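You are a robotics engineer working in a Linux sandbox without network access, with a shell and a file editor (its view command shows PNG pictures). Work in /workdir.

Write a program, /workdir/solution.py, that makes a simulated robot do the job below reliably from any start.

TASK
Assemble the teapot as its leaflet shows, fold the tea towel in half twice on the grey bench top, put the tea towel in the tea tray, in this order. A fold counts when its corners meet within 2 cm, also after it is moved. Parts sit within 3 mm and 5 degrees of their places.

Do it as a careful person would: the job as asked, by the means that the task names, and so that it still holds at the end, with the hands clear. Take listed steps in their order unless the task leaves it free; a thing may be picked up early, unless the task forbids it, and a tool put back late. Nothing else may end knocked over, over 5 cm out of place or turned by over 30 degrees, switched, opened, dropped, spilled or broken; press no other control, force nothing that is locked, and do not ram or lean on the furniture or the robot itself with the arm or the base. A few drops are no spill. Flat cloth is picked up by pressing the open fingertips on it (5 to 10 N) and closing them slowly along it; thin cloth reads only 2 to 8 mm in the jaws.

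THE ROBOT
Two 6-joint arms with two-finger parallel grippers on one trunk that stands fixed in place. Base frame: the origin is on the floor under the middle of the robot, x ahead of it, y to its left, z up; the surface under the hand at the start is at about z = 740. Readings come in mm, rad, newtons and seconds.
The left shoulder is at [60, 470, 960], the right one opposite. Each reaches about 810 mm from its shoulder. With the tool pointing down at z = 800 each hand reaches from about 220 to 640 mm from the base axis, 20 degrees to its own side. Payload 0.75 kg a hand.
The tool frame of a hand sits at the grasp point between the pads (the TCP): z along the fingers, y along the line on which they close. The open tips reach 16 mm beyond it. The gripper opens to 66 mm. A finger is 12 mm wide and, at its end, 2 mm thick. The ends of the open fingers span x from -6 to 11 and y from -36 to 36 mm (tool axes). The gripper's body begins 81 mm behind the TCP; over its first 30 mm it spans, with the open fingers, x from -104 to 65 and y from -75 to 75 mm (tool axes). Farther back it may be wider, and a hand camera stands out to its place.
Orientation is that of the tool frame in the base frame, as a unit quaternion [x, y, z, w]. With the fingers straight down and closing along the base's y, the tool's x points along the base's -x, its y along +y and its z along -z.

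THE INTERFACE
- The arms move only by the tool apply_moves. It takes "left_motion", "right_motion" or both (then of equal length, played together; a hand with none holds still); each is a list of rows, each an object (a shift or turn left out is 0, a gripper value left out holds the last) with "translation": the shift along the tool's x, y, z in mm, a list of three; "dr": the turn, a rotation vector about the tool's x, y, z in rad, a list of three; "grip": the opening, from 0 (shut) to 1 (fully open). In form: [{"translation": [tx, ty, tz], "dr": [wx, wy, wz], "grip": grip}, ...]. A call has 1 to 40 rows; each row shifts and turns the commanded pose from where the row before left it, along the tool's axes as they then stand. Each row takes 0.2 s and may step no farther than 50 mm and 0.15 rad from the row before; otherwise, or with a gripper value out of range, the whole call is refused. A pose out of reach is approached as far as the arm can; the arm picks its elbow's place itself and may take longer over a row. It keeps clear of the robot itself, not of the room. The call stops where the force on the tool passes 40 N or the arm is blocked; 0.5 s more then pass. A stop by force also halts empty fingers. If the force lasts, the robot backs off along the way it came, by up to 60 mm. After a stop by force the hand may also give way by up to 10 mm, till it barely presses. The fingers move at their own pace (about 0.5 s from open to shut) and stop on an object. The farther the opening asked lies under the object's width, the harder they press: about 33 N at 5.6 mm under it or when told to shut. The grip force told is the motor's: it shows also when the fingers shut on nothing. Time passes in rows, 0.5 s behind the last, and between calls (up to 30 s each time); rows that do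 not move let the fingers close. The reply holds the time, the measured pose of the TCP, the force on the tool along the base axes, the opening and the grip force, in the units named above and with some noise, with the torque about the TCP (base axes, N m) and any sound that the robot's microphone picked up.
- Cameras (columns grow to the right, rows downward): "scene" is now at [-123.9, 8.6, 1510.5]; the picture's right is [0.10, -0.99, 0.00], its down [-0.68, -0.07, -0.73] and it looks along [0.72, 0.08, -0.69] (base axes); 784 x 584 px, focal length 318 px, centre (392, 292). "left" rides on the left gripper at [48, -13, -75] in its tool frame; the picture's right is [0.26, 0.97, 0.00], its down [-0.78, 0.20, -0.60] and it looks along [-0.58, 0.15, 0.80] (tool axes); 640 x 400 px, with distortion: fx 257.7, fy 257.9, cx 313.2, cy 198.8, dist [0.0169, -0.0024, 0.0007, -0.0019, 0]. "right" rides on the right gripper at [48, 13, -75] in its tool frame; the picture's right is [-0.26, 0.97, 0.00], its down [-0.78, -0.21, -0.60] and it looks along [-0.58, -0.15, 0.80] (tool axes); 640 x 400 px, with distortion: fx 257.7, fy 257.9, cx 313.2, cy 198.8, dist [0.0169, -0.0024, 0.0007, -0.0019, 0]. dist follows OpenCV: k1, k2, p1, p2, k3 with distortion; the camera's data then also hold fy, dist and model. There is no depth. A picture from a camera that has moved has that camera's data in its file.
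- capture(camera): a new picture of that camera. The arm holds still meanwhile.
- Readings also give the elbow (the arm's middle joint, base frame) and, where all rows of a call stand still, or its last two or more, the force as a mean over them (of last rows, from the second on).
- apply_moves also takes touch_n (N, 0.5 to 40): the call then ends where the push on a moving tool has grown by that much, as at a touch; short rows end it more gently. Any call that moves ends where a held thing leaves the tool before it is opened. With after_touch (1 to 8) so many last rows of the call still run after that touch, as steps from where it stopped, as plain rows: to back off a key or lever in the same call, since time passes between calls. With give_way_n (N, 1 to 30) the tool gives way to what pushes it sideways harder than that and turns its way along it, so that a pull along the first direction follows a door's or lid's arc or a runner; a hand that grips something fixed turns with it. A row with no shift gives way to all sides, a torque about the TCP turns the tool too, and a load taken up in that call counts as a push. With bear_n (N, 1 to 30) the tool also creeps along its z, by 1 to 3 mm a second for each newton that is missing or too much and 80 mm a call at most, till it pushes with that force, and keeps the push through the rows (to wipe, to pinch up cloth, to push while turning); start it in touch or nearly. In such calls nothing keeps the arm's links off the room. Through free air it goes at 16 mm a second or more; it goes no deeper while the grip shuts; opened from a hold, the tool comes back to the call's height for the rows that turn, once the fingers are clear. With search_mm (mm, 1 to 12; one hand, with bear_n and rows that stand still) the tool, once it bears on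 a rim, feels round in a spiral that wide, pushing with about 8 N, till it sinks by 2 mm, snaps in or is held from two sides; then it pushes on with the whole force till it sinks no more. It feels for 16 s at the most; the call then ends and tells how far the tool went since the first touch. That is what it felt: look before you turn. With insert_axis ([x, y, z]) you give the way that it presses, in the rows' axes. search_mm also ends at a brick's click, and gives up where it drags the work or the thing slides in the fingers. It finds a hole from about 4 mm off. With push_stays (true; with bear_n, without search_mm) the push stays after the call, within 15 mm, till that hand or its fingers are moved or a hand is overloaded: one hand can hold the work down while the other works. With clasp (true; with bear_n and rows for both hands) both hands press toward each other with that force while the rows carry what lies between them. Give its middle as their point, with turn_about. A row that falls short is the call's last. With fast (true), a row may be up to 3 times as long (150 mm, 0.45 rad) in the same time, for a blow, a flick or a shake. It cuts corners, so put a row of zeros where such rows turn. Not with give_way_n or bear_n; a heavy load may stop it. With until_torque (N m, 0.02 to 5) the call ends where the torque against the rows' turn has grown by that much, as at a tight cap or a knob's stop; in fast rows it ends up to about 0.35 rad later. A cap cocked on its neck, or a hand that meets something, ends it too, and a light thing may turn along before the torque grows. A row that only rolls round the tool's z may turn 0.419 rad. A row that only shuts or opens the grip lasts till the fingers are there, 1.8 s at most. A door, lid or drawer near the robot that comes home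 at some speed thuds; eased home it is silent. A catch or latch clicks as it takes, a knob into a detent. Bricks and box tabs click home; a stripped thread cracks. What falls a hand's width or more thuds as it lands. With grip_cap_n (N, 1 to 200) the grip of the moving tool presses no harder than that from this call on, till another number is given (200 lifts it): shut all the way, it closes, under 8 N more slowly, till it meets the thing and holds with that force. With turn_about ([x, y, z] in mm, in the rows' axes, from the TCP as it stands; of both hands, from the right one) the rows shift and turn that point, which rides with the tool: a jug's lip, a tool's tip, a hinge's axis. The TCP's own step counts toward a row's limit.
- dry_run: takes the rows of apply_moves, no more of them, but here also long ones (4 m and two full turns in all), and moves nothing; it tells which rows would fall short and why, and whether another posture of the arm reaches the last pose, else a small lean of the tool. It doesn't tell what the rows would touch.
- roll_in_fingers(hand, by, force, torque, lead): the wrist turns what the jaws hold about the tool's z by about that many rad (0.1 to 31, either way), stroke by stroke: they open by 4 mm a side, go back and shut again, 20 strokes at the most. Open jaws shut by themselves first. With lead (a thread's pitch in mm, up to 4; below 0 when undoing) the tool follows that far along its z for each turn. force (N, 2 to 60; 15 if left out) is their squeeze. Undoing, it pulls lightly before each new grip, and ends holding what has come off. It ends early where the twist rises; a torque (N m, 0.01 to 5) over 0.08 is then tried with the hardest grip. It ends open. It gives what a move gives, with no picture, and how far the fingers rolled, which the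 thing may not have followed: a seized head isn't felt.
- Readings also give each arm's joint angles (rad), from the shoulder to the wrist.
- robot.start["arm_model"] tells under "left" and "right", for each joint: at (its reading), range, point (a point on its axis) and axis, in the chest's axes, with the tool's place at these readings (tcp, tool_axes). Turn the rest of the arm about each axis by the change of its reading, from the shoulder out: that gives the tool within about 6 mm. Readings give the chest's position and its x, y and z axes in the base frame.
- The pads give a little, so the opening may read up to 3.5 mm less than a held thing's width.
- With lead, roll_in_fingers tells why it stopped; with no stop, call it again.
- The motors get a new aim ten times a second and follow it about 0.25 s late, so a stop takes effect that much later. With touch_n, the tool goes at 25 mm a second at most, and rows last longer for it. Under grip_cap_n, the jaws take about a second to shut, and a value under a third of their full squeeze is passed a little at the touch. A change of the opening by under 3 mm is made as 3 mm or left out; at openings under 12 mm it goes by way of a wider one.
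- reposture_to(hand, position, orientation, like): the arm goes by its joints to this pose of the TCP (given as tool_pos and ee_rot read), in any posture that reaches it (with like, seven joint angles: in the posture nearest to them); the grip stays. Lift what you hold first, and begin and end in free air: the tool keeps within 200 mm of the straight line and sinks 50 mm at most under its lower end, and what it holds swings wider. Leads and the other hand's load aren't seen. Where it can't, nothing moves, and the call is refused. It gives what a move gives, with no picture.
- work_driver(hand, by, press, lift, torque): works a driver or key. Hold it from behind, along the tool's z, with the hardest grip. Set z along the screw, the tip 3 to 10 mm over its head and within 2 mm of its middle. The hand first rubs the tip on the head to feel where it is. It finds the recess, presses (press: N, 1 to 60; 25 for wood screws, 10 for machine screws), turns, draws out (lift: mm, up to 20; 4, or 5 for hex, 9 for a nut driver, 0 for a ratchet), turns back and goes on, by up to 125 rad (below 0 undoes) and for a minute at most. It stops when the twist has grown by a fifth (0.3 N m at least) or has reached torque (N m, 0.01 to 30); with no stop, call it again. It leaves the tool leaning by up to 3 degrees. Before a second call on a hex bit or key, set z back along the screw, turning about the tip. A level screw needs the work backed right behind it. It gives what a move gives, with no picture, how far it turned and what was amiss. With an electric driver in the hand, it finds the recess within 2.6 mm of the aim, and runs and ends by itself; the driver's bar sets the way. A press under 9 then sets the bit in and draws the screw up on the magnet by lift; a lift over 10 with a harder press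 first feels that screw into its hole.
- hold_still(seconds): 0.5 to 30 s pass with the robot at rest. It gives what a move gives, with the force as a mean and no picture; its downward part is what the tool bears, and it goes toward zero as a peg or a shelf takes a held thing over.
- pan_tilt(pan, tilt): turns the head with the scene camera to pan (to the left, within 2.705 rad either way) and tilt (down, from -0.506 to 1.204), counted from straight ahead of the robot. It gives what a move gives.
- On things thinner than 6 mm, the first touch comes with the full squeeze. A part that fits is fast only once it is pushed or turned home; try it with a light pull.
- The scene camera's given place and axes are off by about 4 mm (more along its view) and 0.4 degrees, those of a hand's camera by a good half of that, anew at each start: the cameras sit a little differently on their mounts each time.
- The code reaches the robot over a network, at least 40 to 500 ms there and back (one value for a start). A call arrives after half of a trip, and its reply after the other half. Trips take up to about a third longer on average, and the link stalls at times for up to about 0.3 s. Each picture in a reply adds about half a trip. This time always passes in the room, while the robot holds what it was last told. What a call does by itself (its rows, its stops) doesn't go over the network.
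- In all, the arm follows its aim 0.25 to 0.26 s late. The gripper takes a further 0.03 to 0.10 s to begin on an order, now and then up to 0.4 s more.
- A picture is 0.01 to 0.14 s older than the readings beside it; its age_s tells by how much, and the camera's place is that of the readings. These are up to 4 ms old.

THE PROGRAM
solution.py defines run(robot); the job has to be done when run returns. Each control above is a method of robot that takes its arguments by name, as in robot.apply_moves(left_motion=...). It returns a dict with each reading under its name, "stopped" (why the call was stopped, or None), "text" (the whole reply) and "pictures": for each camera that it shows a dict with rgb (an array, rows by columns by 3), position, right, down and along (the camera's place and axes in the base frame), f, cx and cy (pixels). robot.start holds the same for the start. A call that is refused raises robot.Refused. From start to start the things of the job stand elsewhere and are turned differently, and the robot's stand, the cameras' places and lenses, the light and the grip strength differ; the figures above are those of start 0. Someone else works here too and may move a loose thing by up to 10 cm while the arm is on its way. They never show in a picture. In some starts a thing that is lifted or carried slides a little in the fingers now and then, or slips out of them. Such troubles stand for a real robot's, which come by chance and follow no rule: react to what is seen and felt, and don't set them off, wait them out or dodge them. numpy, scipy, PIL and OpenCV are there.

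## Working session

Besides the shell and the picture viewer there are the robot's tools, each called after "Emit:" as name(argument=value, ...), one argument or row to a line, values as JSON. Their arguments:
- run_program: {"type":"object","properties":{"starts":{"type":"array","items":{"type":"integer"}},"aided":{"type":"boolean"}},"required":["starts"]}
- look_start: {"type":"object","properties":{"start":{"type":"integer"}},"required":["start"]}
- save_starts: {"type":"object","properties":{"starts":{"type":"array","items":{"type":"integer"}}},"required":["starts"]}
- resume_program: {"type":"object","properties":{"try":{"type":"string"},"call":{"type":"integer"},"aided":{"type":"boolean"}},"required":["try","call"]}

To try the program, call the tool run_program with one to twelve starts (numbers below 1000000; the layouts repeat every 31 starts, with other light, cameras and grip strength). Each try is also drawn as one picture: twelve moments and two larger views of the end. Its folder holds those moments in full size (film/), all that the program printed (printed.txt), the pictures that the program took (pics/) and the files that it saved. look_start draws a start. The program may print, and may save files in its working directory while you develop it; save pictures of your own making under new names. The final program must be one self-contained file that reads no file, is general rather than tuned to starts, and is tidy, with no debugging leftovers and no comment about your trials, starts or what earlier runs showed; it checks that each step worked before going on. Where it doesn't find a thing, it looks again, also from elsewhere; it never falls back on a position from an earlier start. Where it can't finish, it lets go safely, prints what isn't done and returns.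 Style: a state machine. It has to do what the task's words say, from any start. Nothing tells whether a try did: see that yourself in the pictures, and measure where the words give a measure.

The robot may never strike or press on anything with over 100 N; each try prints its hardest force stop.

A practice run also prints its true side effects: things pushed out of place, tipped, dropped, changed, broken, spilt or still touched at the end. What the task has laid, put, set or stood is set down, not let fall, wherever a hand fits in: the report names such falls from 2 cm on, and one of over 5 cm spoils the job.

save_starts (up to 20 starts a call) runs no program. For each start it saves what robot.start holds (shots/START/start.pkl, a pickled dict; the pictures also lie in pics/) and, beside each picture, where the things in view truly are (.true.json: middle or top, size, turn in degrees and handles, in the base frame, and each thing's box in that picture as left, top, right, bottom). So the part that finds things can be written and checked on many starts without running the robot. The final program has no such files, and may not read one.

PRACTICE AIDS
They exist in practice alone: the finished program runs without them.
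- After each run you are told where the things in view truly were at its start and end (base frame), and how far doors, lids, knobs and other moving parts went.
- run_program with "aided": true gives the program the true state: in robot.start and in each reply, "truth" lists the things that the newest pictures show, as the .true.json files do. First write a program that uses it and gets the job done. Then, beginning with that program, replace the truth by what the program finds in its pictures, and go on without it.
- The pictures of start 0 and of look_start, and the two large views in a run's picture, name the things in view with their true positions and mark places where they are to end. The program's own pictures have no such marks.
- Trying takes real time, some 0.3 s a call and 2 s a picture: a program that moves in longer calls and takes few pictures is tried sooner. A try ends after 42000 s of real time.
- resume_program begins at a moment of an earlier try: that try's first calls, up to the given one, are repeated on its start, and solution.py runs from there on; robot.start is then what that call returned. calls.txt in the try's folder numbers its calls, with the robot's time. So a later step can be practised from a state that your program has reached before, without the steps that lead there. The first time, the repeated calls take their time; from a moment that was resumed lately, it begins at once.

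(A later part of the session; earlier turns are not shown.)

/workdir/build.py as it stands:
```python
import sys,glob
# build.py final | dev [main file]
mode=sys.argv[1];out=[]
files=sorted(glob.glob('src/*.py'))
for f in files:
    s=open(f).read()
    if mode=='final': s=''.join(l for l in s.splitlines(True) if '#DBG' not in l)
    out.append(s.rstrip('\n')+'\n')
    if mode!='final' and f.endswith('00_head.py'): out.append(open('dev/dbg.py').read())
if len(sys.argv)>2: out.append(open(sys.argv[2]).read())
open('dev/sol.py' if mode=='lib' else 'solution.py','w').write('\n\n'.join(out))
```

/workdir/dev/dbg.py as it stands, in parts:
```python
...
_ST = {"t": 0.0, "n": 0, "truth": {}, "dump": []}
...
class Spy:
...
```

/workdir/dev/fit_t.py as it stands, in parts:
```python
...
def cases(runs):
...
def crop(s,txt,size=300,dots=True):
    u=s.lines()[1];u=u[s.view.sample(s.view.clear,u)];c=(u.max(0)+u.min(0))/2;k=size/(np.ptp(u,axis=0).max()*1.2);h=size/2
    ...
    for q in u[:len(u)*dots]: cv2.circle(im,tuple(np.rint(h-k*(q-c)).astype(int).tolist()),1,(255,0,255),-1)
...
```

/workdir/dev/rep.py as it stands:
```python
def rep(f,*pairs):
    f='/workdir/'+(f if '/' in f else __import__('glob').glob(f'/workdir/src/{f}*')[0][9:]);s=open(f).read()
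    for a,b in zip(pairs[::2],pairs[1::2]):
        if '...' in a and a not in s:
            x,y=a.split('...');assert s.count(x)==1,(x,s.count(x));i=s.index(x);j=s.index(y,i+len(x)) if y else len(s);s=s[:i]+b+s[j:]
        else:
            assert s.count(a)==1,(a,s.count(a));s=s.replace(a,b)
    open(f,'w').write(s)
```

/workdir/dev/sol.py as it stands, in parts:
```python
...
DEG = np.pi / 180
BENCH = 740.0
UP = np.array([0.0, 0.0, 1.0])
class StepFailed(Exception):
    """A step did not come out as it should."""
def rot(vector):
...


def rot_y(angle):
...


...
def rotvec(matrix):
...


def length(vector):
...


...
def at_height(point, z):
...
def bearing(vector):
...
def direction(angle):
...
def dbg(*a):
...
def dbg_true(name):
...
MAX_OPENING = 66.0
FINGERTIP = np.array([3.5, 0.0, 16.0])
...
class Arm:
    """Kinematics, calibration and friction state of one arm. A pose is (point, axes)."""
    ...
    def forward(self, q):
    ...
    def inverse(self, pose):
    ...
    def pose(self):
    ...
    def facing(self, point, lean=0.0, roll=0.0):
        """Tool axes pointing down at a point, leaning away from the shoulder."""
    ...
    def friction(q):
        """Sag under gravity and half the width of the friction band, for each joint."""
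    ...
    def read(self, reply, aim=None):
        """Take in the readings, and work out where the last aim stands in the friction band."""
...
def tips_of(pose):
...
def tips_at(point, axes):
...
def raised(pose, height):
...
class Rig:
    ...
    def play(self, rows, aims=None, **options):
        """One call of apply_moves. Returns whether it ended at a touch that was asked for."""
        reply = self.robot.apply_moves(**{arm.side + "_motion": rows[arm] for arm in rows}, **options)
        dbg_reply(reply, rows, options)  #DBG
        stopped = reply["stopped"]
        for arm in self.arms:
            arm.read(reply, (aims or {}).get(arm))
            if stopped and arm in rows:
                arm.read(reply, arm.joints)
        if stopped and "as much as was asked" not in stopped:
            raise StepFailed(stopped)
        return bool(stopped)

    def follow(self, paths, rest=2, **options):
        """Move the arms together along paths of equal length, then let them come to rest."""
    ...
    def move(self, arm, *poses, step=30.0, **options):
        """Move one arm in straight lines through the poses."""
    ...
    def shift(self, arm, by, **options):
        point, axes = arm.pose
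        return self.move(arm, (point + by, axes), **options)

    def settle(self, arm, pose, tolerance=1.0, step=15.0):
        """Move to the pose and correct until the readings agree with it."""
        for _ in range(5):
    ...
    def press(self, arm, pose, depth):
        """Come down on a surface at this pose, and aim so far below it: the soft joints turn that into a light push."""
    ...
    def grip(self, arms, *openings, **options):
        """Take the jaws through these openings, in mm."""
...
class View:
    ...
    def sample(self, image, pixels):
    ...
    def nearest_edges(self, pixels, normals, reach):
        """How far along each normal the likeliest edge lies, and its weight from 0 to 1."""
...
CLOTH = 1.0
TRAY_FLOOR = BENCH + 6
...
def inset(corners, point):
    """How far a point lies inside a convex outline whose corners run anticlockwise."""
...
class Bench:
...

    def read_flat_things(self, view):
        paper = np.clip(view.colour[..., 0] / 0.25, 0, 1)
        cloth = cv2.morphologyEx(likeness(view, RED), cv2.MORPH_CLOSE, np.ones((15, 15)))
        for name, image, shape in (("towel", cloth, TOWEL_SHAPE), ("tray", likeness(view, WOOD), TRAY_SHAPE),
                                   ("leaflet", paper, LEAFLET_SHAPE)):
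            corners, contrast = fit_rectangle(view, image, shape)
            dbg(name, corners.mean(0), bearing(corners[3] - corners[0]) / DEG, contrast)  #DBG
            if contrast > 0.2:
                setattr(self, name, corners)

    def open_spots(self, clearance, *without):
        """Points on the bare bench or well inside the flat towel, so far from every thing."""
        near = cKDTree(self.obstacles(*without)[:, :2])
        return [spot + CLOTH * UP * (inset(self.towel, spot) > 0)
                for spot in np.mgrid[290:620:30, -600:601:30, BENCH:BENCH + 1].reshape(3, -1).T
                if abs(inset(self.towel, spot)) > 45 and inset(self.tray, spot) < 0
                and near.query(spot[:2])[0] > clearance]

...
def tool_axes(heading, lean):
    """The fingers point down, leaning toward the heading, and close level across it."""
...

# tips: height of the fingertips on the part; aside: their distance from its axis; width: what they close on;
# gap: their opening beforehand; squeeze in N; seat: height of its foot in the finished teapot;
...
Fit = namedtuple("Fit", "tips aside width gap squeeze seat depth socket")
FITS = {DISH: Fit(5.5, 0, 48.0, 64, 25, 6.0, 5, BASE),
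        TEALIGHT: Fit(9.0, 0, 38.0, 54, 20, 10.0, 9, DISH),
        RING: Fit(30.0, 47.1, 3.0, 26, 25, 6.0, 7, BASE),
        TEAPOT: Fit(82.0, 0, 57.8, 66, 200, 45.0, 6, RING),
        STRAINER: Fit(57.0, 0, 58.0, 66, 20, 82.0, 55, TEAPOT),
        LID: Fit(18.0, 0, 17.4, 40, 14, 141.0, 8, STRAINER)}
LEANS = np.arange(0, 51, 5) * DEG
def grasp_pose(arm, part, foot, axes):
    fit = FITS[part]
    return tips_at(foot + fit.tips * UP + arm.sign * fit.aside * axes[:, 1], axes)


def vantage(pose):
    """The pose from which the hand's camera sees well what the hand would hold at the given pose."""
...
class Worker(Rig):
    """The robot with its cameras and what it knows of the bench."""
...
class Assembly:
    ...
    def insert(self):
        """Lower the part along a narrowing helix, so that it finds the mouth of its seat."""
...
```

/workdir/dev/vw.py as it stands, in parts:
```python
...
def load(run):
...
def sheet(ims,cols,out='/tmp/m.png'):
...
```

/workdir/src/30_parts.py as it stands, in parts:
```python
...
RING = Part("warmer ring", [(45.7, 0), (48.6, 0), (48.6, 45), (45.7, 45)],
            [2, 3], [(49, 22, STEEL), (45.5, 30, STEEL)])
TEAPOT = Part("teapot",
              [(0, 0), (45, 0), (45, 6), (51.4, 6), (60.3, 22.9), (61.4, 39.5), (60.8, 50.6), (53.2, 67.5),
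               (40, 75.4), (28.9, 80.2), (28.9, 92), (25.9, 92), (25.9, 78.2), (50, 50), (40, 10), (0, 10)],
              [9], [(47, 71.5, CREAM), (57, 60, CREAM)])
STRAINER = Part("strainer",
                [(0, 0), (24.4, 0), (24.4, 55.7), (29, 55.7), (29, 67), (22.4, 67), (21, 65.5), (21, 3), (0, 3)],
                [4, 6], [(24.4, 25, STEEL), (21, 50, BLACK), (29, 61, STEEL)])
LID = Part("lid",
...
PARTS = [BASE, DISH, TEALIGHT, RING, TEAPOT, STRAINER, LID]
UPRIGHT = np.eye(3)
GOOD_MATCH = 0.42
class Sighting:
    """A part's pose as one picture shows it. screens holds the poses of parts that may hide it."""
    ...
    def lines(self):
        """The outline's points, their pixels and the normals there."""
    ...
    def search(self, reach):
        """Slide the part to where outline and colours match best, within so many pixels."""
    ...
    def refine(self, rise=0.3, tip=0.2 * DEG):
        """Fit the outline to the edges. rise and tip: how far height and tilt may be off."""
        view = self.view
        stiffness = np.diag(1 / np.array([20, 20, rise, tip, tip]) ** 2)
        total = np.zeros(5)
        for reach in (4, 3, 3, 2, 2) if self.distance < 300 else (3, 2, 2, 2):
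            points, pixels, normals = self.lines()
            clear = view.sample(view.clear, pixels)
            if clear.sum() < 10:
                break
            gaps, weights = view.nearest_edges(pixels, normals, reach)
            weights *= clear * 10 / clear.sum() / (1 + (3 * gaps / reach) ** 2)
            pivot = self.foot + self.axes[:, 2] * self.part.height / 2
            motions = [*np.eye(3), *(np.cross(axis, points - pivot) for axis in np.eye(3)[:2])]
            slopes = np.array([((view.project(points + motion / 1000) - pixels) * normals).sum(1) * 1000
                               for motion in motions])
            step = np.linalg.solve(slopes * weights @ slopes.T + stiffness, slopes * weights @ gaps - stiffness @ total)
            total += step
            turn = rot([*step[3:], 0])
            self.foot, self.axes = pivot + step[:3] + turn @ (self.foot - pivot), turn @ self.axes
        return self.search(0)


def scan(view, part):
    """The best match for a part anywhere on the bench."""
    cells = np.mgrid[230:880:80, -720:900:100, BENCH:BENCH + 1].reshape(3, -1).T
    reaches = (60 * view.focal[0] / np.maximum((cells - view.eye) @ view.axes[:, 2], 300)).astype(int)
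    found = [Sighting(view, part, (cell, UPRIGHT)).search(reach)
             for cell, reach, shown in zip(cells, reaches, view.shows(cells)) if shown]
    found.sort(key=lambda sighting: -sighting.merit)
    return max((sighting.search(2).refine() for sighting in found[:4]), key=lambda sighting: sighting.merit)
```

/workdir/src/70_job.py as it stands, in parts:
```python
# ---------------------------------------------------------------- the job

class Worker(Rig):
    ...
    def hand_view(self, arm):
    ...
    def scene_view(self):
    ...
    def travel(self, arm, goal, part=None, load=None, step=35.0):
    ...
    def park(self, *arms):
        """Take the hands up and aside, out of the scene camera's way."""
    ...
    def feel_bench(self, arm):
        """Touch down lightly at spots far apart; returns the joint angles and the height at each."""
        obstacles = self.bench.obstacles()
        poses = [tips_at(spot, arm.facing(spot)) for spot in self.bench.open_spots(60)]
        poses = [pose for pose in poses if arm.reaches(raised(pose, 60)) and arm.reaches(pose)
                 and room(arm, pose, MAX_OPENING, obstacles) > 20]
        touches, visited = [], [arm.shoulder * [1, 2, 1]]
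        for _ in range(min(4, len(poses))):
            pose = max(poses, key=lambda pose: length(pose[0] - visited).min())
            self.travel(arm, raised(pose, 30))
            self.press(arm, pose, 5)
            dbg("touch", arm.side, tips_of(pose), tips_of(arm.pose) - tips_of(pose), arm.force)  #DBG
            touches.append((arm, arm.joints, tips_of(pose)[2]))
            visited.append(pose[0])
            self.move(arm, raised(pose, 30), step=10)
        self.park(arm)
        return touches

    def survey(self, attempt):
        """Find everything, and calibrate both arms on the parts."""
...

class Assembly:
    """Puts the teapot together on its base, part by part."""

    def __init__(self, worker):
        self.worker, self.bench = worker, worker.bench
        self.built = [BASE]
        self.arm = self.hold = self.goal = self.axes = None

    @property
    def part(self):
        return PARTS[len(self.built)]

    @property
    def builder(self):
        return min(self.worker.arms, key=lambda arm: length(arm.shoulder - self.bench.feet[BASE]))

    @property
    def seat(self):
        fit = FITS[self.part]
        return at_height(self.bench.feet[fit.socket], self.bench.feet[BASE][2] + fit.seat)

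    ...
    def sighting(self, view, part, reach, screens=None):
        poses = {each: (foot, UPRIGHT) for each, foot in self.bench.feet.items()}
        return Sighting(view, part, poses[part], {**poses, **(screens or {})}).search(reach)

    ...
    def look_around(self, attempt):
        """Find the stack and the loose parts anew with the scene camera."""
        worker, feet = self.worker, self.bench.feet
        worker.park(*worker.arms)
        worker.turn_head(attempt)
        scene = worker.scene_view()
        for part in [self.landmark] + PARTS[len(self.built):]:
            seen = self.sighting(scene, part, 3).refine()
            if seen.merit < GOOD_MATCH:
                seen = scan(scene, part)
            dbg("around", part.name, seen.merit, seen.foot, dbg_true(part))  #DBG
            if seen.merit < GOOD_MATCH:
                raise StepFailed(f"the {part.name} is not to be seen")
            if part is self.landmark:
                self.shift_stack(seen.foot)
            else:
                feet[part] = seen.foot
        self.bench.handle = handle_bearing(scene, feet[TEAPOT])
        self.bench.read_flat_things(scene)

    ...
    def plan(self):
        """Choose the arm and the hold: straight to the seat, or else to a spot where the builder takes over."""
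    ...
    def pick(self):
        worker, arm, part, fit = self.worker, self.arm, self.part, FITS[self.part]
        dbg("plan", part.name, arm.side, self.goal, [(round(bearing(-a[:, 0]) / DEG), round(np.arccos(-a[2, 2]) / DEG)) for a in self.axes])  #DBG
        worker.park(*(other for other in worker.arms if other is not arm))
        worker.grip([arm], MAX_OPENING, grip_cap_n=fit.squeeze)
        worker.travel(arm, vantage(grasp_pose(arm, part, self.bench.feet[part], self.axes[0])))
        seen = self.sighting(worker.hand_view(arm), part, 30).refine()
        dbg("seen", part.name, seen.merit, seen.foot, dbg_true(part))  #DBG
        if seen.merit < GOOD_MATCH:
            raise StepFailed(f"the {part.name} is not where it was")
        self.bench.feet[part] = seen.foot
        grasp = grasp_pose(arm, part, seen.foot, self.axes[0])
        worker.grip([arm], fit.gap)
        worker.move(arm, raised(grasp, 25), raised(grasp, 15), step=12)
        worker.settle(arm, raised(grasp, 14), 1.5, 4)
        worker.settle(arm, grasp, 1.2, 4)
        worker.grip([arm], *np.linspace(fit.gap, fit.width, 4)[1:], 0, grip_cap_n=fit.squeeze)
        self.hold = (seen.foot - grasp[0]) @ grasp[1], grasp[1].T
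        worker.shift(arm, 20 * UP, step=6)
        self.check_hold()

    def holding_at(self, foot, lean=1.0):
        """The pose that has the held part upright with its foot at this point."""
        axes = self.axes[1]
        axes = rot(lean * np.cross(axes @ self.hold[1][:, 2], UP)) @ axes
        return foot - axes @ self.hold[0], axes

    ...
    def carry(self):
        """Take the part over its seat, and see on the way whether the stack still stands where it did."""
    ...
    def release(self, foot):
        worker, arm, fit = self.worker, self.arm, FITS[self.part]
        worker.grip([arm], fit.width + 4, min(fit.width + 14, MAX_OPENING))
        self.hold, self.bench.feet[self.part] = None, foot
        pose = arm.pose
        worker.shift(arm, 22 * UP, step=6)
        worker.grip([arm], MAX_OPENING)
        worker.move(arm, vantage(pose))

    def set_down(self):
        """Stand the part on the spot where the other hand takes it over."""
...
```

View /tmp/m.png

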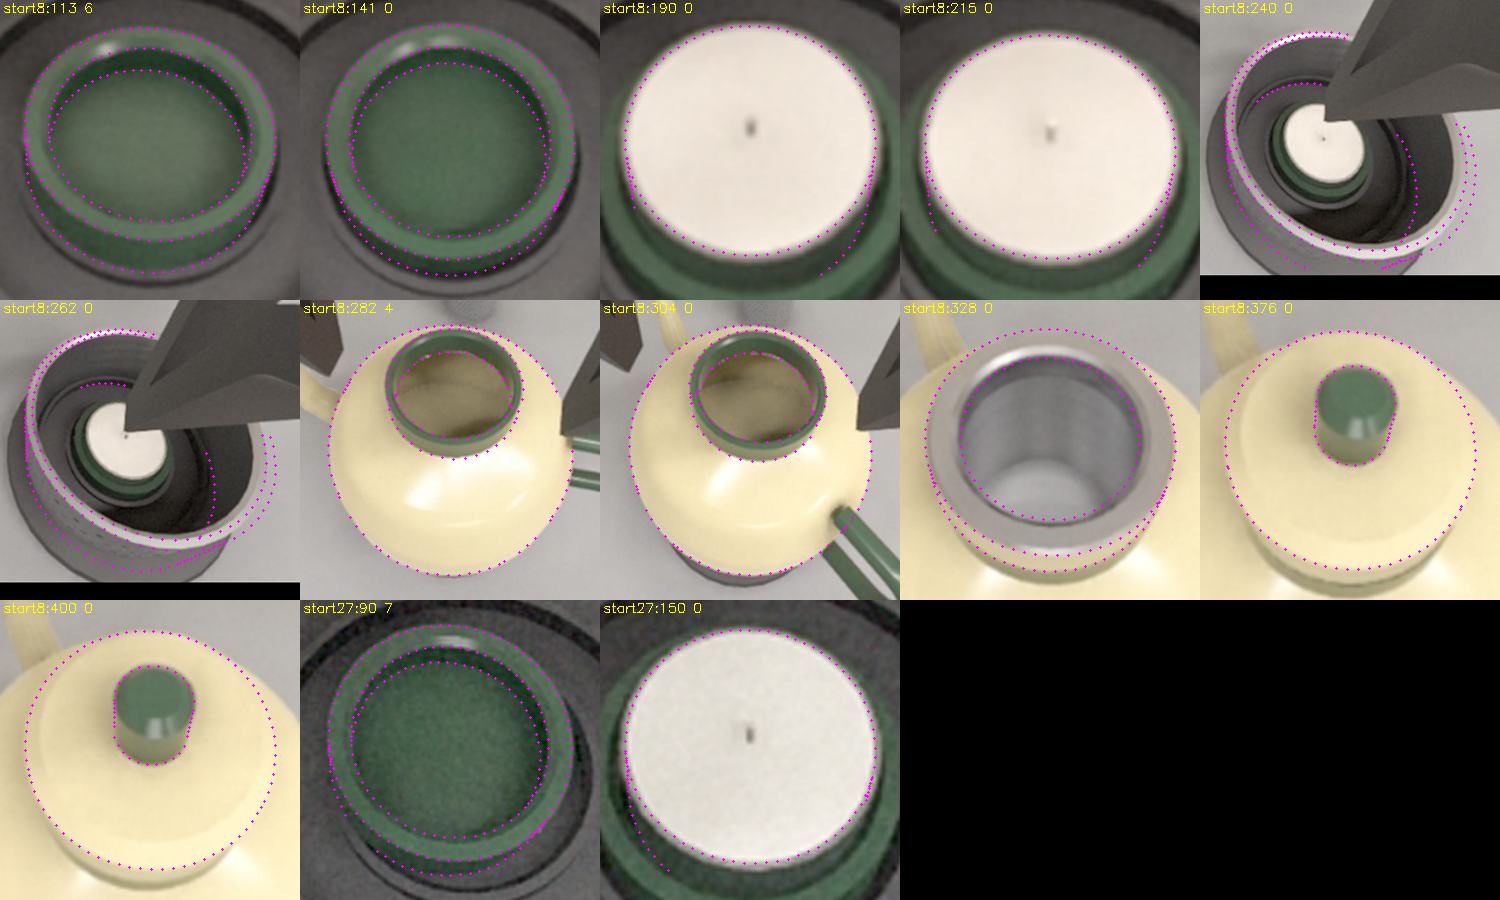

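```bash
cd /workdir/dev && cat > /tmp/t.py <<'EOF'
import sys,re;sys.path.insert(0,'/workdir/dev')
from vw import *
D=[]
for f in glob.glob('/workdir/runs/012*/log.txt'):
    for l in open(f):
        if ' touch ' in l:
            p,d,F=[np.array(x.split(),float) for x in re.findall(r'\[([^\]]*)\]',l)[1:]];a=Arm(l.split()[3]);pose=tips_at(p,a.facing(p))
            q=a.inverse(raised(pose,-5));sl=np.sign(q-a.inverse(pose));aim=tips_of(a.forward(q+sl*a.friction(q)[1]))
            J=np.array([(tips_of(a.forward(q+e*1e-5))-tips_of(a.forward(q)))/1e-5 for e in np.eye(6)]).T
            D.append((J,p+d-aim,F))
A=np.concatenate([J*(F@J)/1000 for J,d,F in D])[:,[0,1,2,3,4]];b=np.concatenate([d for J,d,F in D])
from scipy.optimize import nnls
c=nnls(A,b)[0];print(1/(c+1e-9),(A@c-b).reshape(-1,3).std(0),b.reshape(-1,3).std(0))
EOF
python /tmp/t.py
```

```text
[1.0e+09 2.4e+02 3.7e+03 1.0e+09 1.1e+02] [2.1 1.3 3.2] [2.1 2.5 3.3]
```

```bash
cd /workdir && cat >> dev/dbg.py <<'EOF'


def dbg_state(w):
    b = w.bench
    s = dict(arms=[dict(vars(a)) for a in w.arms], scene=w.scene_error, feet={p.name: f for p, f in b.feet.items()}, rest={k: v for k, v in vars(b).items() if k != "feet"})
    pickle.dump(s, open(f"state{_ST['n']}.pkl", "wb"))


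def dbg_restore(w):
    import base64
    S = pickle.loads(base64.b64decode(STATES))
    s = min(S, key=lambda s: sum(length(a.joints - d["joints"]) for a, d in zip(w.arms, s["arms"])))
    for a, d in zip(w.arms, s["arms"]):
        vars(a).update({k: d[k] for k in ("offset", "shoulder", "stand", "mount", "slack") if k in d})
    if "scene" in s:
        w.scene_error = s["scene"]
        w.bench.feet = {p: s["feet"][p.name] for p in PARTS}
        vars(w.bench).update(s["rest"])
EOF
python - <<'EOF'
import sys;sys.path.insert(0,'dev')
from rep import rep
rep('./build.py',"if len(sys.argv)>2:","""if len(sys.argv)>3:
    import pickle,base64
    out.append('STATES=%r\\n'%base64.b64encode(pickle.dumps([pickle.load(open(f,'rb')) for f in sys.argv[3:]])))
if len(sys.argv)>2:""")
rep('10','''            if stopped and arm in rows:''','''            _ST["aim"] = aims  #DBG
            if stopped and arm in rows:''')
from vw import *
E=load('012_start8');pickle.dump(dict(arms=[{**{k:e[k] for k in("offset", "shoulder", "stand", "mount")},'joints':e['q']} for e in ([e for e in E if e['side']==s][0] for s in('left','right'))]),open('/tmp/s.pkl','wb'))
EOF
cat > dev/stiff.py <<'EOF'
def run(robot):
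    w=Worker(Spy(robot));dbg_restore(w);a=w.right;D=[]
    for p,lean,roll in(((290,-600),0,0),((430,-620),0,60),((590,-570),0,0),((740,-560),35,0),((480,-600),30,0)):
        p=at_height(p,740);pose=tips_at(p,a.facing(p,lean*DEG,roll*DEG))
        if lean==30: pose=tips_at(p,tool_axes(.9,30*DEG))
        w.move(a,raised(pose,60),raised(pose,10))
        for d in np.arange(-2,14,1.5):
            w.move(a,raised(pose,5),step=4);w.move(a,raised(pose,-d),step=2.5);aim=_ST['aim'][a];r=w.robot.hold_still(seconds=1)
            D.append((p,d,aim,a.joints,a.force,np.array(r['right_ft_force']),np.array(r['right_moment']),tips_of(a.pose)-p));pickle.dump(D,open('d.pkl','wb'))
            if a.force[2]>20: break
        w.move(a,raised(pose,60))
EOF
python build.py dev dev/stiff.py /tmp/s.pkl
```

```text
(no output)
```

Emit:
resume_program(
  try="012_start8",
  call=65,
)

```text
start 8: the program ran to its end; ended at 398 s after 106 calls; force stops 0; side effects: none; picture: runs/013_start8/film.png
truly, at the start (base frame, mm): teapot warmer base middle [431.0, 325.0, 746.0], turned -92.0 degrees; candle dish middle [668.0, -172.0, 746.0], turned 175.0 degrees; tealight middle [679.0, -254.0, 748.0], turned 100.0 degrees; warmer ring middle [532.0, 453.0, 762.0], turned 90.0 degrees; enamel teapot middle [277.0, 340.0, 786.0], turned -82.0 degrees; tea strainer middle [586.0, 260.0, 773.0], turned 126.0 degrees; teapot lid middle [600.0, -397.0, 756.0], turned -158.0 degrees; tea towel middle [342.0, -10.0, 741.0], its own corners [[184.0, -207.0, 741.0], [465.0, -223.0, 741.0], [493.0, 179.0, 741.0], [212.0, 194.0, 744.0]], 100% lying open; grey bench top top [550.0, 0.0, 740.0], turned -90.0 degrees; tray top [371.0, -353.0, 746.0], turned -88.0 degrees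; tea tray middle [371.0, -353.0, 749.0], turned -88.0 degrees
truly, at the end (base frame, mm): teapot warmer base middle [431.0, 325.0, 746.0], turned -92.0 degrees; candle dish middle [668.0, -172.0, 746.0], turned 175.0 degrees; tealight middle [679.0, -254.0, 748.0], turned 100.0 degrees; warmer ring middle [532.0, 453.0, 762.0], turned 90.0 degrees; enamel teapot middle [277.0, 340.0, 786.0], turned -82.0 degrees; tea strainer middle [586.0, 260.0, 773.0], turned 126.0 degrees; teapot lid middle [600.0, -397.0, 756.0], turned -158.0 degrees; tea towel middle [344.0, -9.0, 741.0], its own corners [[185.0, -204.0, 742.0], [465.0, -222.0, 741.0], [494.0, 180.0, 741.0], [213.0, 193.0, 744.0]], 100% lying open; grey bench top top [550.0, 0.0, 740.0], turned -90.0 degrees; tray top [371.0, -353.0, 746.0], turned -88.0 degrees; tea tray middle [371.0, -353.0, 749.0], turned -88.0 degrees
```

```bash
cd /workdir/dev && cat > /tmp/t.py <<'EOF'
import sys,re;sys.path.insert(0,'/workdir/dev')
from vw import *
a=Arm('right');T=[];Q=[]
for p,d,aim,q,F0,F,M,e in pickle.load(open('/workdir/runs/013_start8/d.pkl','rb')):
    P=a.forward(q);J=np.array([np.r_[(a.forward(q+x*1e-5)[0]-P[0])/1000,rotvec(a.forward(q+x*1e-5)[1]@P[1].T)]/1e-5 for x in np.eye(6)])
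    T.append(J@np.r_[F,M]);Q.append(q-aim-a.friction(q)[0]);print(p[:2],d,e,F,T[-1][:5],Q[-1][:5]*1000)
T,Q=np.array(T),np.array(Q)
for j in range(5): k=np.polyfit(Q[:,j],T[:,j],1);print(j,k,np.std(np.polyval(k,Q[:,j])-T[:,j]).round(2),T[:,j].std().round(2))
EOF
python /tmp/t.py
```

```text
[ 290. -600.] -2.0 [-1.4  1.5  1. ] [-1.8  1.2  0.6] [0.  0.3 0.9 0.  0.4] [ 6.3 -7.5  9.4 -7.5 -4.4]
[ 290. -600.] -0.5 [ 1.2 -0.8  2.1] [0.7 0.6 1.2] [ 0.2 -0.3 -0.2  0.1  0. ] [ -3.5 -13.4  -9.9   4.1   9.8]
[ 290. -600.] 1.0 [ 0.2 -0.   0.4] [-3.5  1.  14.4] [-0.2 -2.8  0.2  0.1  1. ] [ -0.5 -16.    0.5  -2.3   2. ]
[ 290. -600.] 2.5 [ 1.1  0.  -0.1] [-2.7  3.4 17.5] [ 0.4 -3.6  0.1 -0.   1.1] [  2.9 -17.9   2.4   2.3   9. ]
[ 290. -600.] 4.0 [-0.1 -0.6  0. ] [-6.3  3.1 23.5] [-0.  -4.5  0.8  0.2  1.8] [  0.5 -26.5   4.6  -5.5   8.2]
[ 430. -620.] -2.0 [-0.7  0.9  0.7] [ 0.6 -0.6  1.6] [-0.1 -0.7 -0.5 -0.  -0.1] [  3.8 -10.5  -2.1  -2.6  -1.3]
[ 430. -620.] -0.5 [-0.7  0.1  1. ] [-3.5  2.3  0.8] [0.3 0.4 1.5 0.1 0.7] [  2.6 -13.7   6.3  -0.5   6. ]
[ 430. -620.] 1.0 [ 0.8 -0.5  0.7] [-2.4  0.8  0.8] [-0.   0.3  1.  -0.1  0.6] [  1.5 -16.6   5.9  -3.    2.1]
[ 430. -620.] 2.5 [ 0.2 -0.3  0.2] [-2.3  0.7  9.9] [-0.1 -3.1 -0.5  0.1  0.9] [  2.  -19.   -5.1   1.4   7.3]
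[ 430. -620.] 4.0 [0.5 0.4 0.1] [-2.4  0.3 12.9] [-0.2 -4.1 -0.9  0.1  1.1] [  0.2 -23.3  -3.4   3.5   8.5]
[ 430. -620.] 5.5 [ 0.3 -0.5  0.3] [-5.2  1.8 16.2] [-0.  -4.7 -0.1  0.1  1.8] [ -1.8 -27.    5.8  -5.   12.8]
[ 430. -620.] 7.0 [1.5 0.2 0. ] [-6.6  1.4 21.4] [-0.3 -6.5 -0.5 -0.   2.1] [  3.5 -29.6   4.6  -0.9  13.7]
[ 590. -570.] -2.0 [-1.4 -0.5  0.9] [-5.  2.  1.] [0.6 0.5 1.5 0.2 1. ] [ -3.2 -14.3   8.8   1.1  -2.4]
[ 590. -570.] -0.5 [2.1 0.1 3.4] [ 0.8 -1.   0.4] [-0.4 -0.3 -0.3 -0.1 -0.1] [ -0.8 -19.2  -7.5   0.5   0.6]
[ 590. -570.] 1.0 [-0.9  1.   0.7] [1.2 0.5 0.4] [ 0.4 -0.3 -0.4  0.1 -0.1] [  3.9 -22.1   3.1  -2.5   1.3]
[ 590. -570.] 2.5 [-0.2  0.6 -0. ] [-8.5  1.8  4.9] [-0.  -0.9  1.6 -0.   1.8] [  2.5 -20.7   8.3   4.    5.7]
[ 590. -570.] 4.0 [-0.3 -1.6  0.1] [-8.1  2.   5.8] [ 0.3 -1.5  1.2  0.2  1.7] [ -4.8 -20.6   1.4  -1.8  13.9]
[ 590. -570.] 5.5 [1.3 0.2 0.1] [-7.6  0.7  6. ] [-0.5 -1.7  0.9 -0.2  1.5] [ -1.5 -23.9  -1.7  -2.    9.9]
[ 590. -570.] 7.0 [ 0.2  0.7 -0. ] [-9.2  2.1 11.3] [ 0.1 -4.1  0.2 -0.2  2. ] [  3.5 -29.4  -0.7   2.   11.4]
[ 590. -570.] 8.5 [ 1.8 -0.4 -0.3] [-8.4  1.5 15.3] [ 0.2 -6.2 -0.9  0.3  2.1] [  2.8 -28.4  -8.6   0.2  13.2]
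[ 590. -570.] 10.0 [ 2.1 -0.6 -0.4] [-11.7   2.1  19.6] [-0.1 -8.  -1.1 -0.1  2.6] [ -2.3 -33.5   0.9   0.9   8.5]
[ 590. -570.] 11.5 [ 1.3 -0.1 -0.3] [-14.4   4.5  25.5] [  0.5 -10.2  -1.2  -0.1   3.6] [ -3.  -33.    0.9   4.3  23. ]
[ 740. -560.] -2.0 [ 0.8 -0.3  3.5] [-2.6  0.1  3.5] [-0.1 -1.9 -0.6 -0.  -0. ] [  2.4 -18.6  -2.4  -2.6  -9.5]
[ 740. -560.] -0.5 [1.4 0.5 3.4] [-9.   1.8  5.9] [ 0.3 -2.2  0.3 -0.   0.8] [  2.7 -18.2   1.4   1.    5. ]
[ 740. -560.] 1.0 [ 2.3 -1.   3.5] [0.9 0.2 1. ] [ 0.2 -0.8 -0.5  0.1 -0.2] [  1.3 -22.8   9.8  -2.7  -9.8]
[ 740. -560.] 2.5 [ 1.8 -0.9  3.3] [-4.2  0.7  6. ] [-0.1 -3.  -0.9 -0.   0.2] [ -2.1 -21.7 -12.6  -8.4  10.8]
[ 740. -560.] 4.0 [0.2 0.  2.9] [-13.5   0.8  13.8] [-0.6 -6.4 -1.2  0.   0.9] [ -3.7 -31.9  15.4  12.1  -0.6]
[ 740. -560.] 5.5 [ 2.4 -0.4  2.9] [-21.3   3.2  20.8] [-0.5 -9.4 -1.5 -0.3  1.6] [ -2.2 -23.6  -8.5   0.3  22.1]
[ 480. -600.] -2.0 [ 0.8 -1.2  3.4] [ 0.1 -1.4  6.1] [-0.4 -2.5 -1.3  0.2  0.3] [ -5.4 -15.9  -1.6   9.5  -2.2]
[ 480. -600.] -0.5 [0.2 0.7 3.2] [-2.7  0.7  5.3] [-0.1 -1.8 -0.1 -0.   0.5] [  2.2 -19.2   8.5   0.2   1. ]
[ 480. -600.] 1.0 [0.1 0.5 2.8] [-9.8  2.3 12.4] [-0.4 -3.6  1.2 -0.3  1.7] [  1.5 -19.6   3.4  -7.9  15.1]
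[ 480. -600.] 2.5 [ 0.6 -0.4  2.6] [-16.6   4.5  24.1] [-0.4 -7.   1.9 -0.3  3.4] [ -0.7 -22.6   4.5  -3.7  14.6]
0 [18.5 -0. ] 0.3 0.31
1 [355.    4.4] 1.83 2.88
2 [63.5 -0.1] 0.87 0.96
3 [7.2 0. ] 0.15 0.16
4 [91.9  0.6] 0.64 0.97
```

```bash
cd /workdir && python - <<'EOF'
import sys;sys.path.insert(0,'dev')
from rep import rep
rep('30','[(45.7, 0), (48.6, 0), (48.6, 45), (45.7, 45)],\n            [2, 3]','[(45.6, 0), (49, 0), (49, 45), (45.6, 45)],\n            [2, 3]')
EOF
python build.py lib; cd dev; cat > /tmp/t.py <<'EOF'
import sys;sys.path.insert(0,'/workdir/dev')
from fit_t import *
ims=[]
for run,e,v,tag,p,poses,tilt in cases(['012_start8']):
    if p is RING and e['n']<245 or p is STRAINER and tag!='hold':
        s=Sighting(v,p,poses[p],poses).refine(.3);ims.append(crop(s,f"{e['n']} {tag} {s.foot-poses[p][0]}",512))
sheet([ims[i] for i in(0,1,3,4,5,6)],3)
EOF
python /tmp/t.py
```

```text
(no output)
```

View /tmp/m.png

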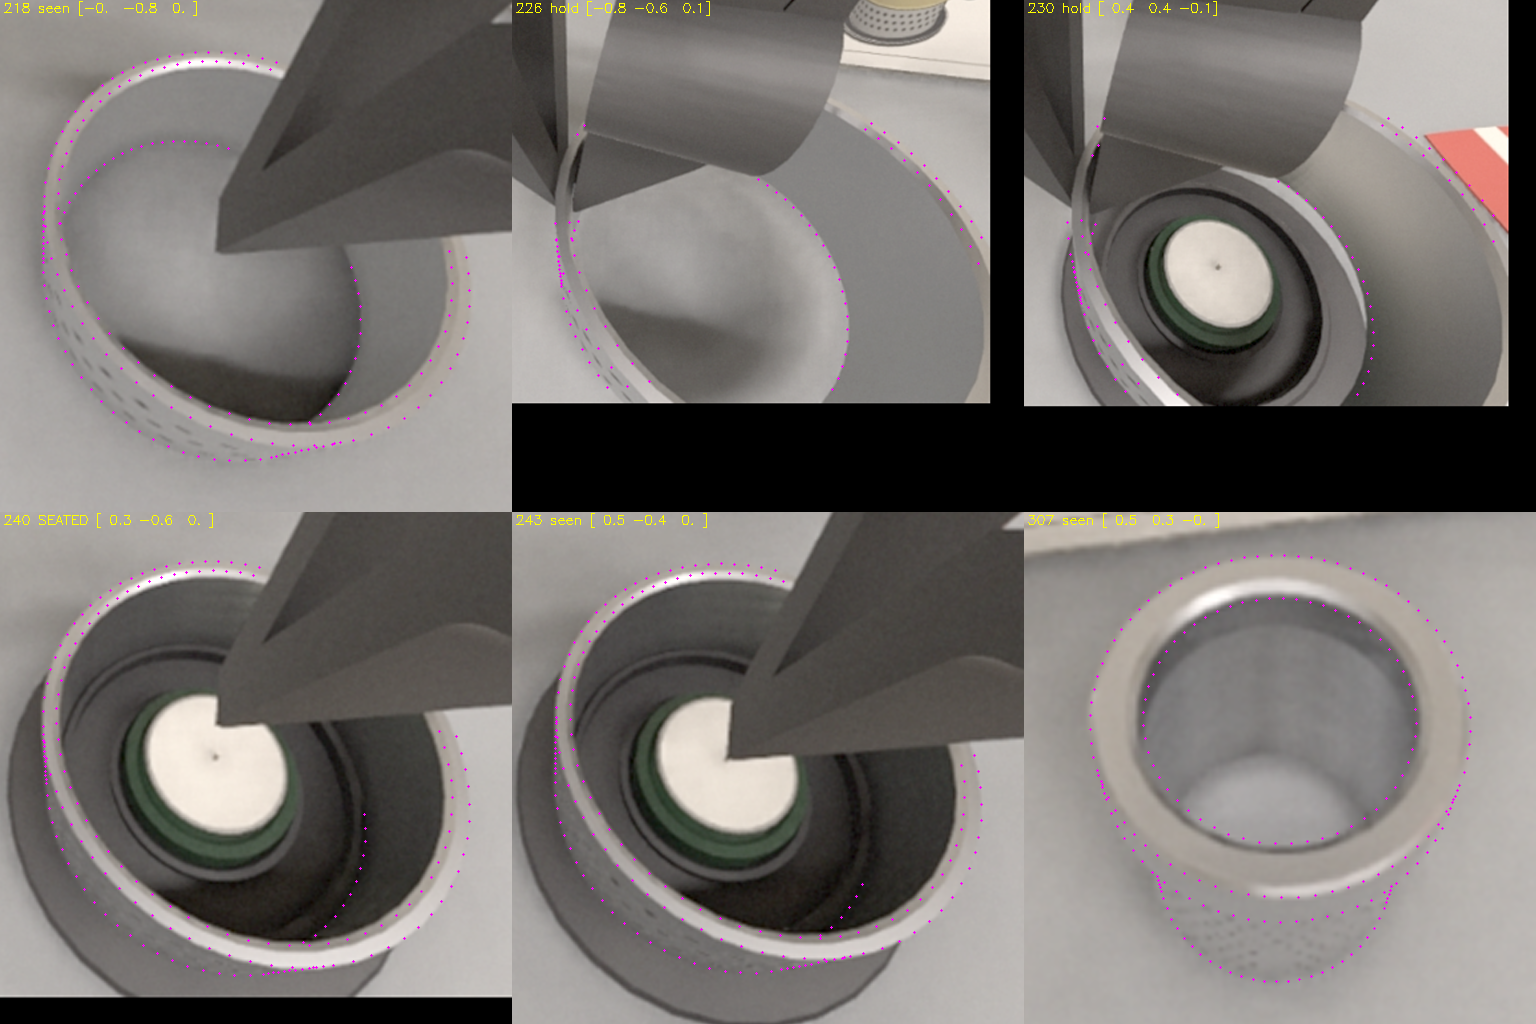

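```bash
cd /workdir && cat > /tmp/e.py <<'EOF'
import sys;sys.path.insert(0,'dev')
from rep import rep
import os
s=open('src/70_job.py').read();i=s.index('class Assembly')
open('src/70_worker.py','w').write(s[:i].replace('- the job','- looking and getting about'));open('src/75_assembly.py','w').write('# ---------------------------------------------------------------- assembling the teapot\n\n'+s[i:]);os.remove('src/70_job.py')
rep('30','[(45.6, 0), (49, 0), (49, 45), (45.6, 45)],\n            [2, 3]','[(45.6, 1.5), (47, 0), (48.9, 0), (48.9, 45), (47.1, 45), (45.6, 43.5)],\n            [3, 5]',
'(29, 55.7), (29, 67), (22.4, 67), (21, 65.5), (21, 3), (0, 3)],\n                [4, 6]','(29, 55.7), (29, 66), (28, 67), (22.4, 67), (21, 65.5), (21, 3),\n                 (0, 3)],\n                [4, 7]',
'''        return self.search(0)
''','''        return self.search(0)

    def crispness(self):
        """The merit, weighed by how exactly the outline lies on edges."""
        _, pixels, normals = self.lines()
        clear = self.view.sample(self.view.clear, pixels)
        if clear.sum() < 10:
            return 0.0
        gaps, weights = self.view.nearest_edges(pixels, normals, 2)
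        return self.merit * (weights / (1 + (2 * gaps) ** 2))[clear].mean()


def likeliest(view, part, poses, reach, screens=None, **freedom):
    """The best of the sightings that grow out of these poses; the first one is favoured."""
    found = [Sighting(view, part, pose, screens).search(reach).refine(**freedom) for pose in poses]
    dbg("likeliest", [round(100 * s.crispness()) for s in found])  #DBG
    return max(found, key=lambda sighting: sighting.crispness() * (1.1 if sighting is found[0] else 1))
''')
rep('10','''    def press(self...    def grip(self''','''    def press(self, arms, force):
        """Sink in short steps until each hand pushes down with this force; the arms are stiffer close in."""
        for _ in range(14):
            steps = {arm: -UP * max(length((arm.pose[0] - arm.shoulder)[:2]) / 280, 1.2)
                     for arm in arms if arm.force[2] < force}
            if not steps:
                return
            self.play({arm: [{"translation": (step @ arm.pose[1]).tolist()}, {}, {}] for arm, step in steps.items()})
        raise StepFailed("the fingers found nothing to press on")

''','''            _ST["aim"] = aims  #DBG
''','')
rep('70','''            self.travel(arm, raised(pose, 30))
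            self.press(arm, pose, 5)
''','''            self.travel(arm, raised(pose, 30))
            self.move(arm, raised(pose, 5), step=5)
            self.press([arm], 8)
''')
rep('50','''        return [spot + CLOTH * UP * (inset(self.towel, spot) > 0)
                for spot in np''','''        return [self.on_top(spot) for spot in np''','''    def open_spots(''','''    def on_top(self, point):
        """The point put on the bench, the flat towel or the tray's floor, whichever is there."""
        return at_height(point, TRAY_FLOOR if inset(self.tray, point) > 0 else BENCH + CLOTH * (inset(self.towel, point) > 0))

    def open_spots(''')
rep('60','Fit(5.5, 0, 48.0,','Fit(2.0, 0, 48.0,','Fit(9.0, 0, 38.0,','Fit(4.0, 0, 38.0,','Fit(30.0, 47.1, 3.0','Fit(27.0, 47.3, 3.4','Fit(57.0,','Fit(53.0,','Fit(18.0, 0, 17.4, 40, 14,','Fit(16.0, 0, 17.4, 40, 20,','Fit(82.0,','Fit(81.0,',
'''    return tips_at(foot + fit.tips * UP +''','''    return tips_at(foot + (fit.tips + 6 * abs(axes[2, 0])) * UP +''','# tips: height of the fingertips on','# tips: height of the fingertips\' lower corners on')
rep('75','''            else:
                feet[part] = seen.foot
''','''            else:
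                feet[part] = Sighting(scene, part, (self.bench.on_top(seen.foot), UPRIGHT)).search(3).refine().foot
''',
'''    def check_hold(...    def pick(''','''    def cocked_poses(self):
        """The ways in which the part may hang in its seat with one side up on the rim."""
        depth = min(FITS[self.part].depth, 9)
        angle = depth / (2 * self.part.section[1, 0])
        return [(self.seat + depth / 2 * UP, rot(angle * direction(k * 45 * DEG))) for k in range(8)]

    def find_part(self, reach):
        """The part as the hand's camera sees it, where it should be."""
        foot, view = self.bench.feet[self.part], self.worker.hand_view(self.arm)
        poses = [(foot, UPRIGHT)]
        if length((foot - self.seat)[:2]) < 20:
            poses = [(self.seat, UPRIGHT), raised((self.seat, UPRIGHT), FITS[self.part].depth), *self.cocked_poses()]
        seen = likeliest(view, self.part, poses, reach, self.bench.poses, rise=0.6, tip=0.5 * DEG)
        dbg("seen", self.part.name, seen.merit, seen.foot, seen.tilt / DEG, dbg_true(self.part))  #DBG
        if seen.merit < GOOD_MATCH:
            raise StepFailed(f"the {self.part.name} is not where it was")
        self.bench.feet[self.part] = seen.foot
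        return seen

    def holding(self):
        return self.hold is not None and self.arm.opening > max(FITS[self.part].width - 6, 1.0)

    def check_hold(self):
        """See that the part is in the fingers, and how far it has slid or swung in them."""
        if not self.holding():
            raise StepFailed(f"the {self.part.name} is not in the fingers")
        view = self.worker.hand_view(self.arm)
        tips, axes = tips_of(view.tool), view.tool[1]
        poses = [(tips + swung @ (self.hold[0] - FINGERTIP) - slide * UP, swung @ self.hold[1])
                 for slide in (0, 3.5) for swung in (axes @ rot_y(angle * DEG) for angle in (0, -6, 6, -13, 13))]
        seen = likeliest(view, self.part, poses, 10, rise=0.3, tip=0.5 * DEG)
        dbg("hold", self.part.name, self.arm.opening, seen.merit, seen.foot, seen.tilt / DEG, (seen.foot - view.tool[0]) @ axes - self.hold[0], dbg_true(self.part))  #DBG
        if seen.merit > 0.3:
            self.hold = (seen.foot - view.tool[0]) @ axes, axes.T @ seen.axes
        return seen

''','''        poses = {each: (foot, UPRIGHT) for each, foot in self.bench.feet.items()}
''','''        poses = self.bench.poses
''','''        seen = self.sighting(worker.hand_view(arm), part, 30).refine()...        worker.grip([arm], fit.gap)''','''        seen = self.find_part(30)
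        grasp = grasp_pose(arm, part, seen.foot + fit.tips * (seen.axes[:, 2] - UP), self.axes[0])
''','''        self.hold = (seen.foot - grasp[0]) @ grasp[1], grasp[1].T
''','''        point, axes = arm.pose
        foot = (seen.foot - point) @ axes
        self.hold = np.array([foot[0], -arm.sign * fit.aside, foot[2]]), axes.T
''','''        worker.shift(arm, 20 * UP, step=6)
''','''        worker.shift(arm, (14 + fit.depth * (seen.foot[2] > BENCH + 4)) * UP, step=6)
''','def holding_at(self, foot, lean=1.0)','def holding_at(self, foot)','rot(lean * np.cross','rot(np.cross',
'''        pose = arm.pose
        worker.shift(arm, 22 * UP, step=6)
        worker.grip([arm], MAX_OPENING)
        worker.move(arm, vantage(pose))
''','''        point, axes = arm.pose
        worker.shift(arm, 25 * UP, step=6)
        worker.grip([arm], MAX_OPENING)
        worker.move(arm, vantage((point + fit.aside * (0.5 * UP - arm.sign * axes[:, 1]), axes)))
''','''        """Lower the part along a narrowing helix...''','''        """Lower the part as far as the fingers may follow; if it rests on the rim, circle until it finds the mouth."""
        worker, arm, fit = self.worker, self.arm, FITS[self.part]
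        for radius in (1.5, 3.0):
            self.check_hold()
            point, axes = home = self.holding_at(self.seat)
            lowest = max(self.seat[2] + fit.depth - tips_of(home)[2] + 6 * abs(axes[2, 0]), 0)
            inside = max(fit.depth - 7, lowest)
            worker.settle(arm, raised(home, fit.depth + 3), 1.0, 5)
            worker.move(arm, raised(home, inside), step=2)
            dbg("lowered", arm.pose[0] - home[0] - inside * UP, inside, arm.force)  #DBG
            if arm.pose[0][2] - point[2] > inside + 2:
                worker.follow({arm: [(point + radius * min(4 - 4 * t, 1) * direction(6 * np.pi * t) + inside * UP, axes)
                                     for t in np.linspace(0, 1, 22)]})
                dbg("circled", arm.pose[0] - home[0] - inside * UP, arm.force)  #DBG
            if arm.pose[0][2] - point[2] < inside + 2.5:
                if inside > lowest:
                    worker.move(arm, raised(home, lowest), step=5)
                return self.release(self.seat)
            if radius > 2 and arm.pose[0][2] - point[2] < 14:
                return self.release(self.seat)
            worker.move(arm, raised(home, fit.depth + 8), step=4)
        raise StepFailed(f"the {self.part.name} does not go into its seat")

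    def check_seat(self):
        """Whether the part sits level in its seat; if so, it counts as built."""
        part, seen = self.part, self.find_part(14)
        if part is TEAPOT:
            self.bench.handle += bearing(self.axes[1][:, 0]) - bearing(self.axes[0][:, 0])
        dbg("SEATED", part.name, seen.merit, seen.foot - self.seat, seen.tilt / DEG, dbg_true(part), dbg_true(FITS[part].socket))  #DBG
        if seen.tilt > 2.5 * DEG or abs(seen.foot[2] - self.seat[2]) > 2 or length(seen.foot - self.seat) > 5:
            return False
        self.bench.feet[part] = at_height(seen.foot, self.seat[2])
        self.built.append(part)
        return True
''')
rep('50','''    def read_flat_things(''','''    @property
    def poses(self):
        return {part: (foot, UPRIGHT) for part, foot in self.feet.items()}

    def read_flat_things(''')
EOF
python /tmp/e.py; cat > dev/asm.py <<'EOF'
def run(robot):
    w=Worker(Spy(robot));w.survey(0);a=Assembly(w);fails=0;dbg_state(w)
    while len(a.built)<7 and fails<7:
        try:
            a.plan()
            a.pick()
            if a.goal is None: a.carry();a.insert();fails+=not a.check_seat()
            else: a.set_down()
        except StepFailed as e:
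            dbg('FAILED',e);fails+=1
            if a.holding(): return
            a.hold=None;a.look_around(0)
    w.park(*w.arms);w.scene_view();dbg_state(w)
EOF
python build.py lib; python build.py dev dev/asm.py; python -c "import solution"
```

```text
(no output)
```

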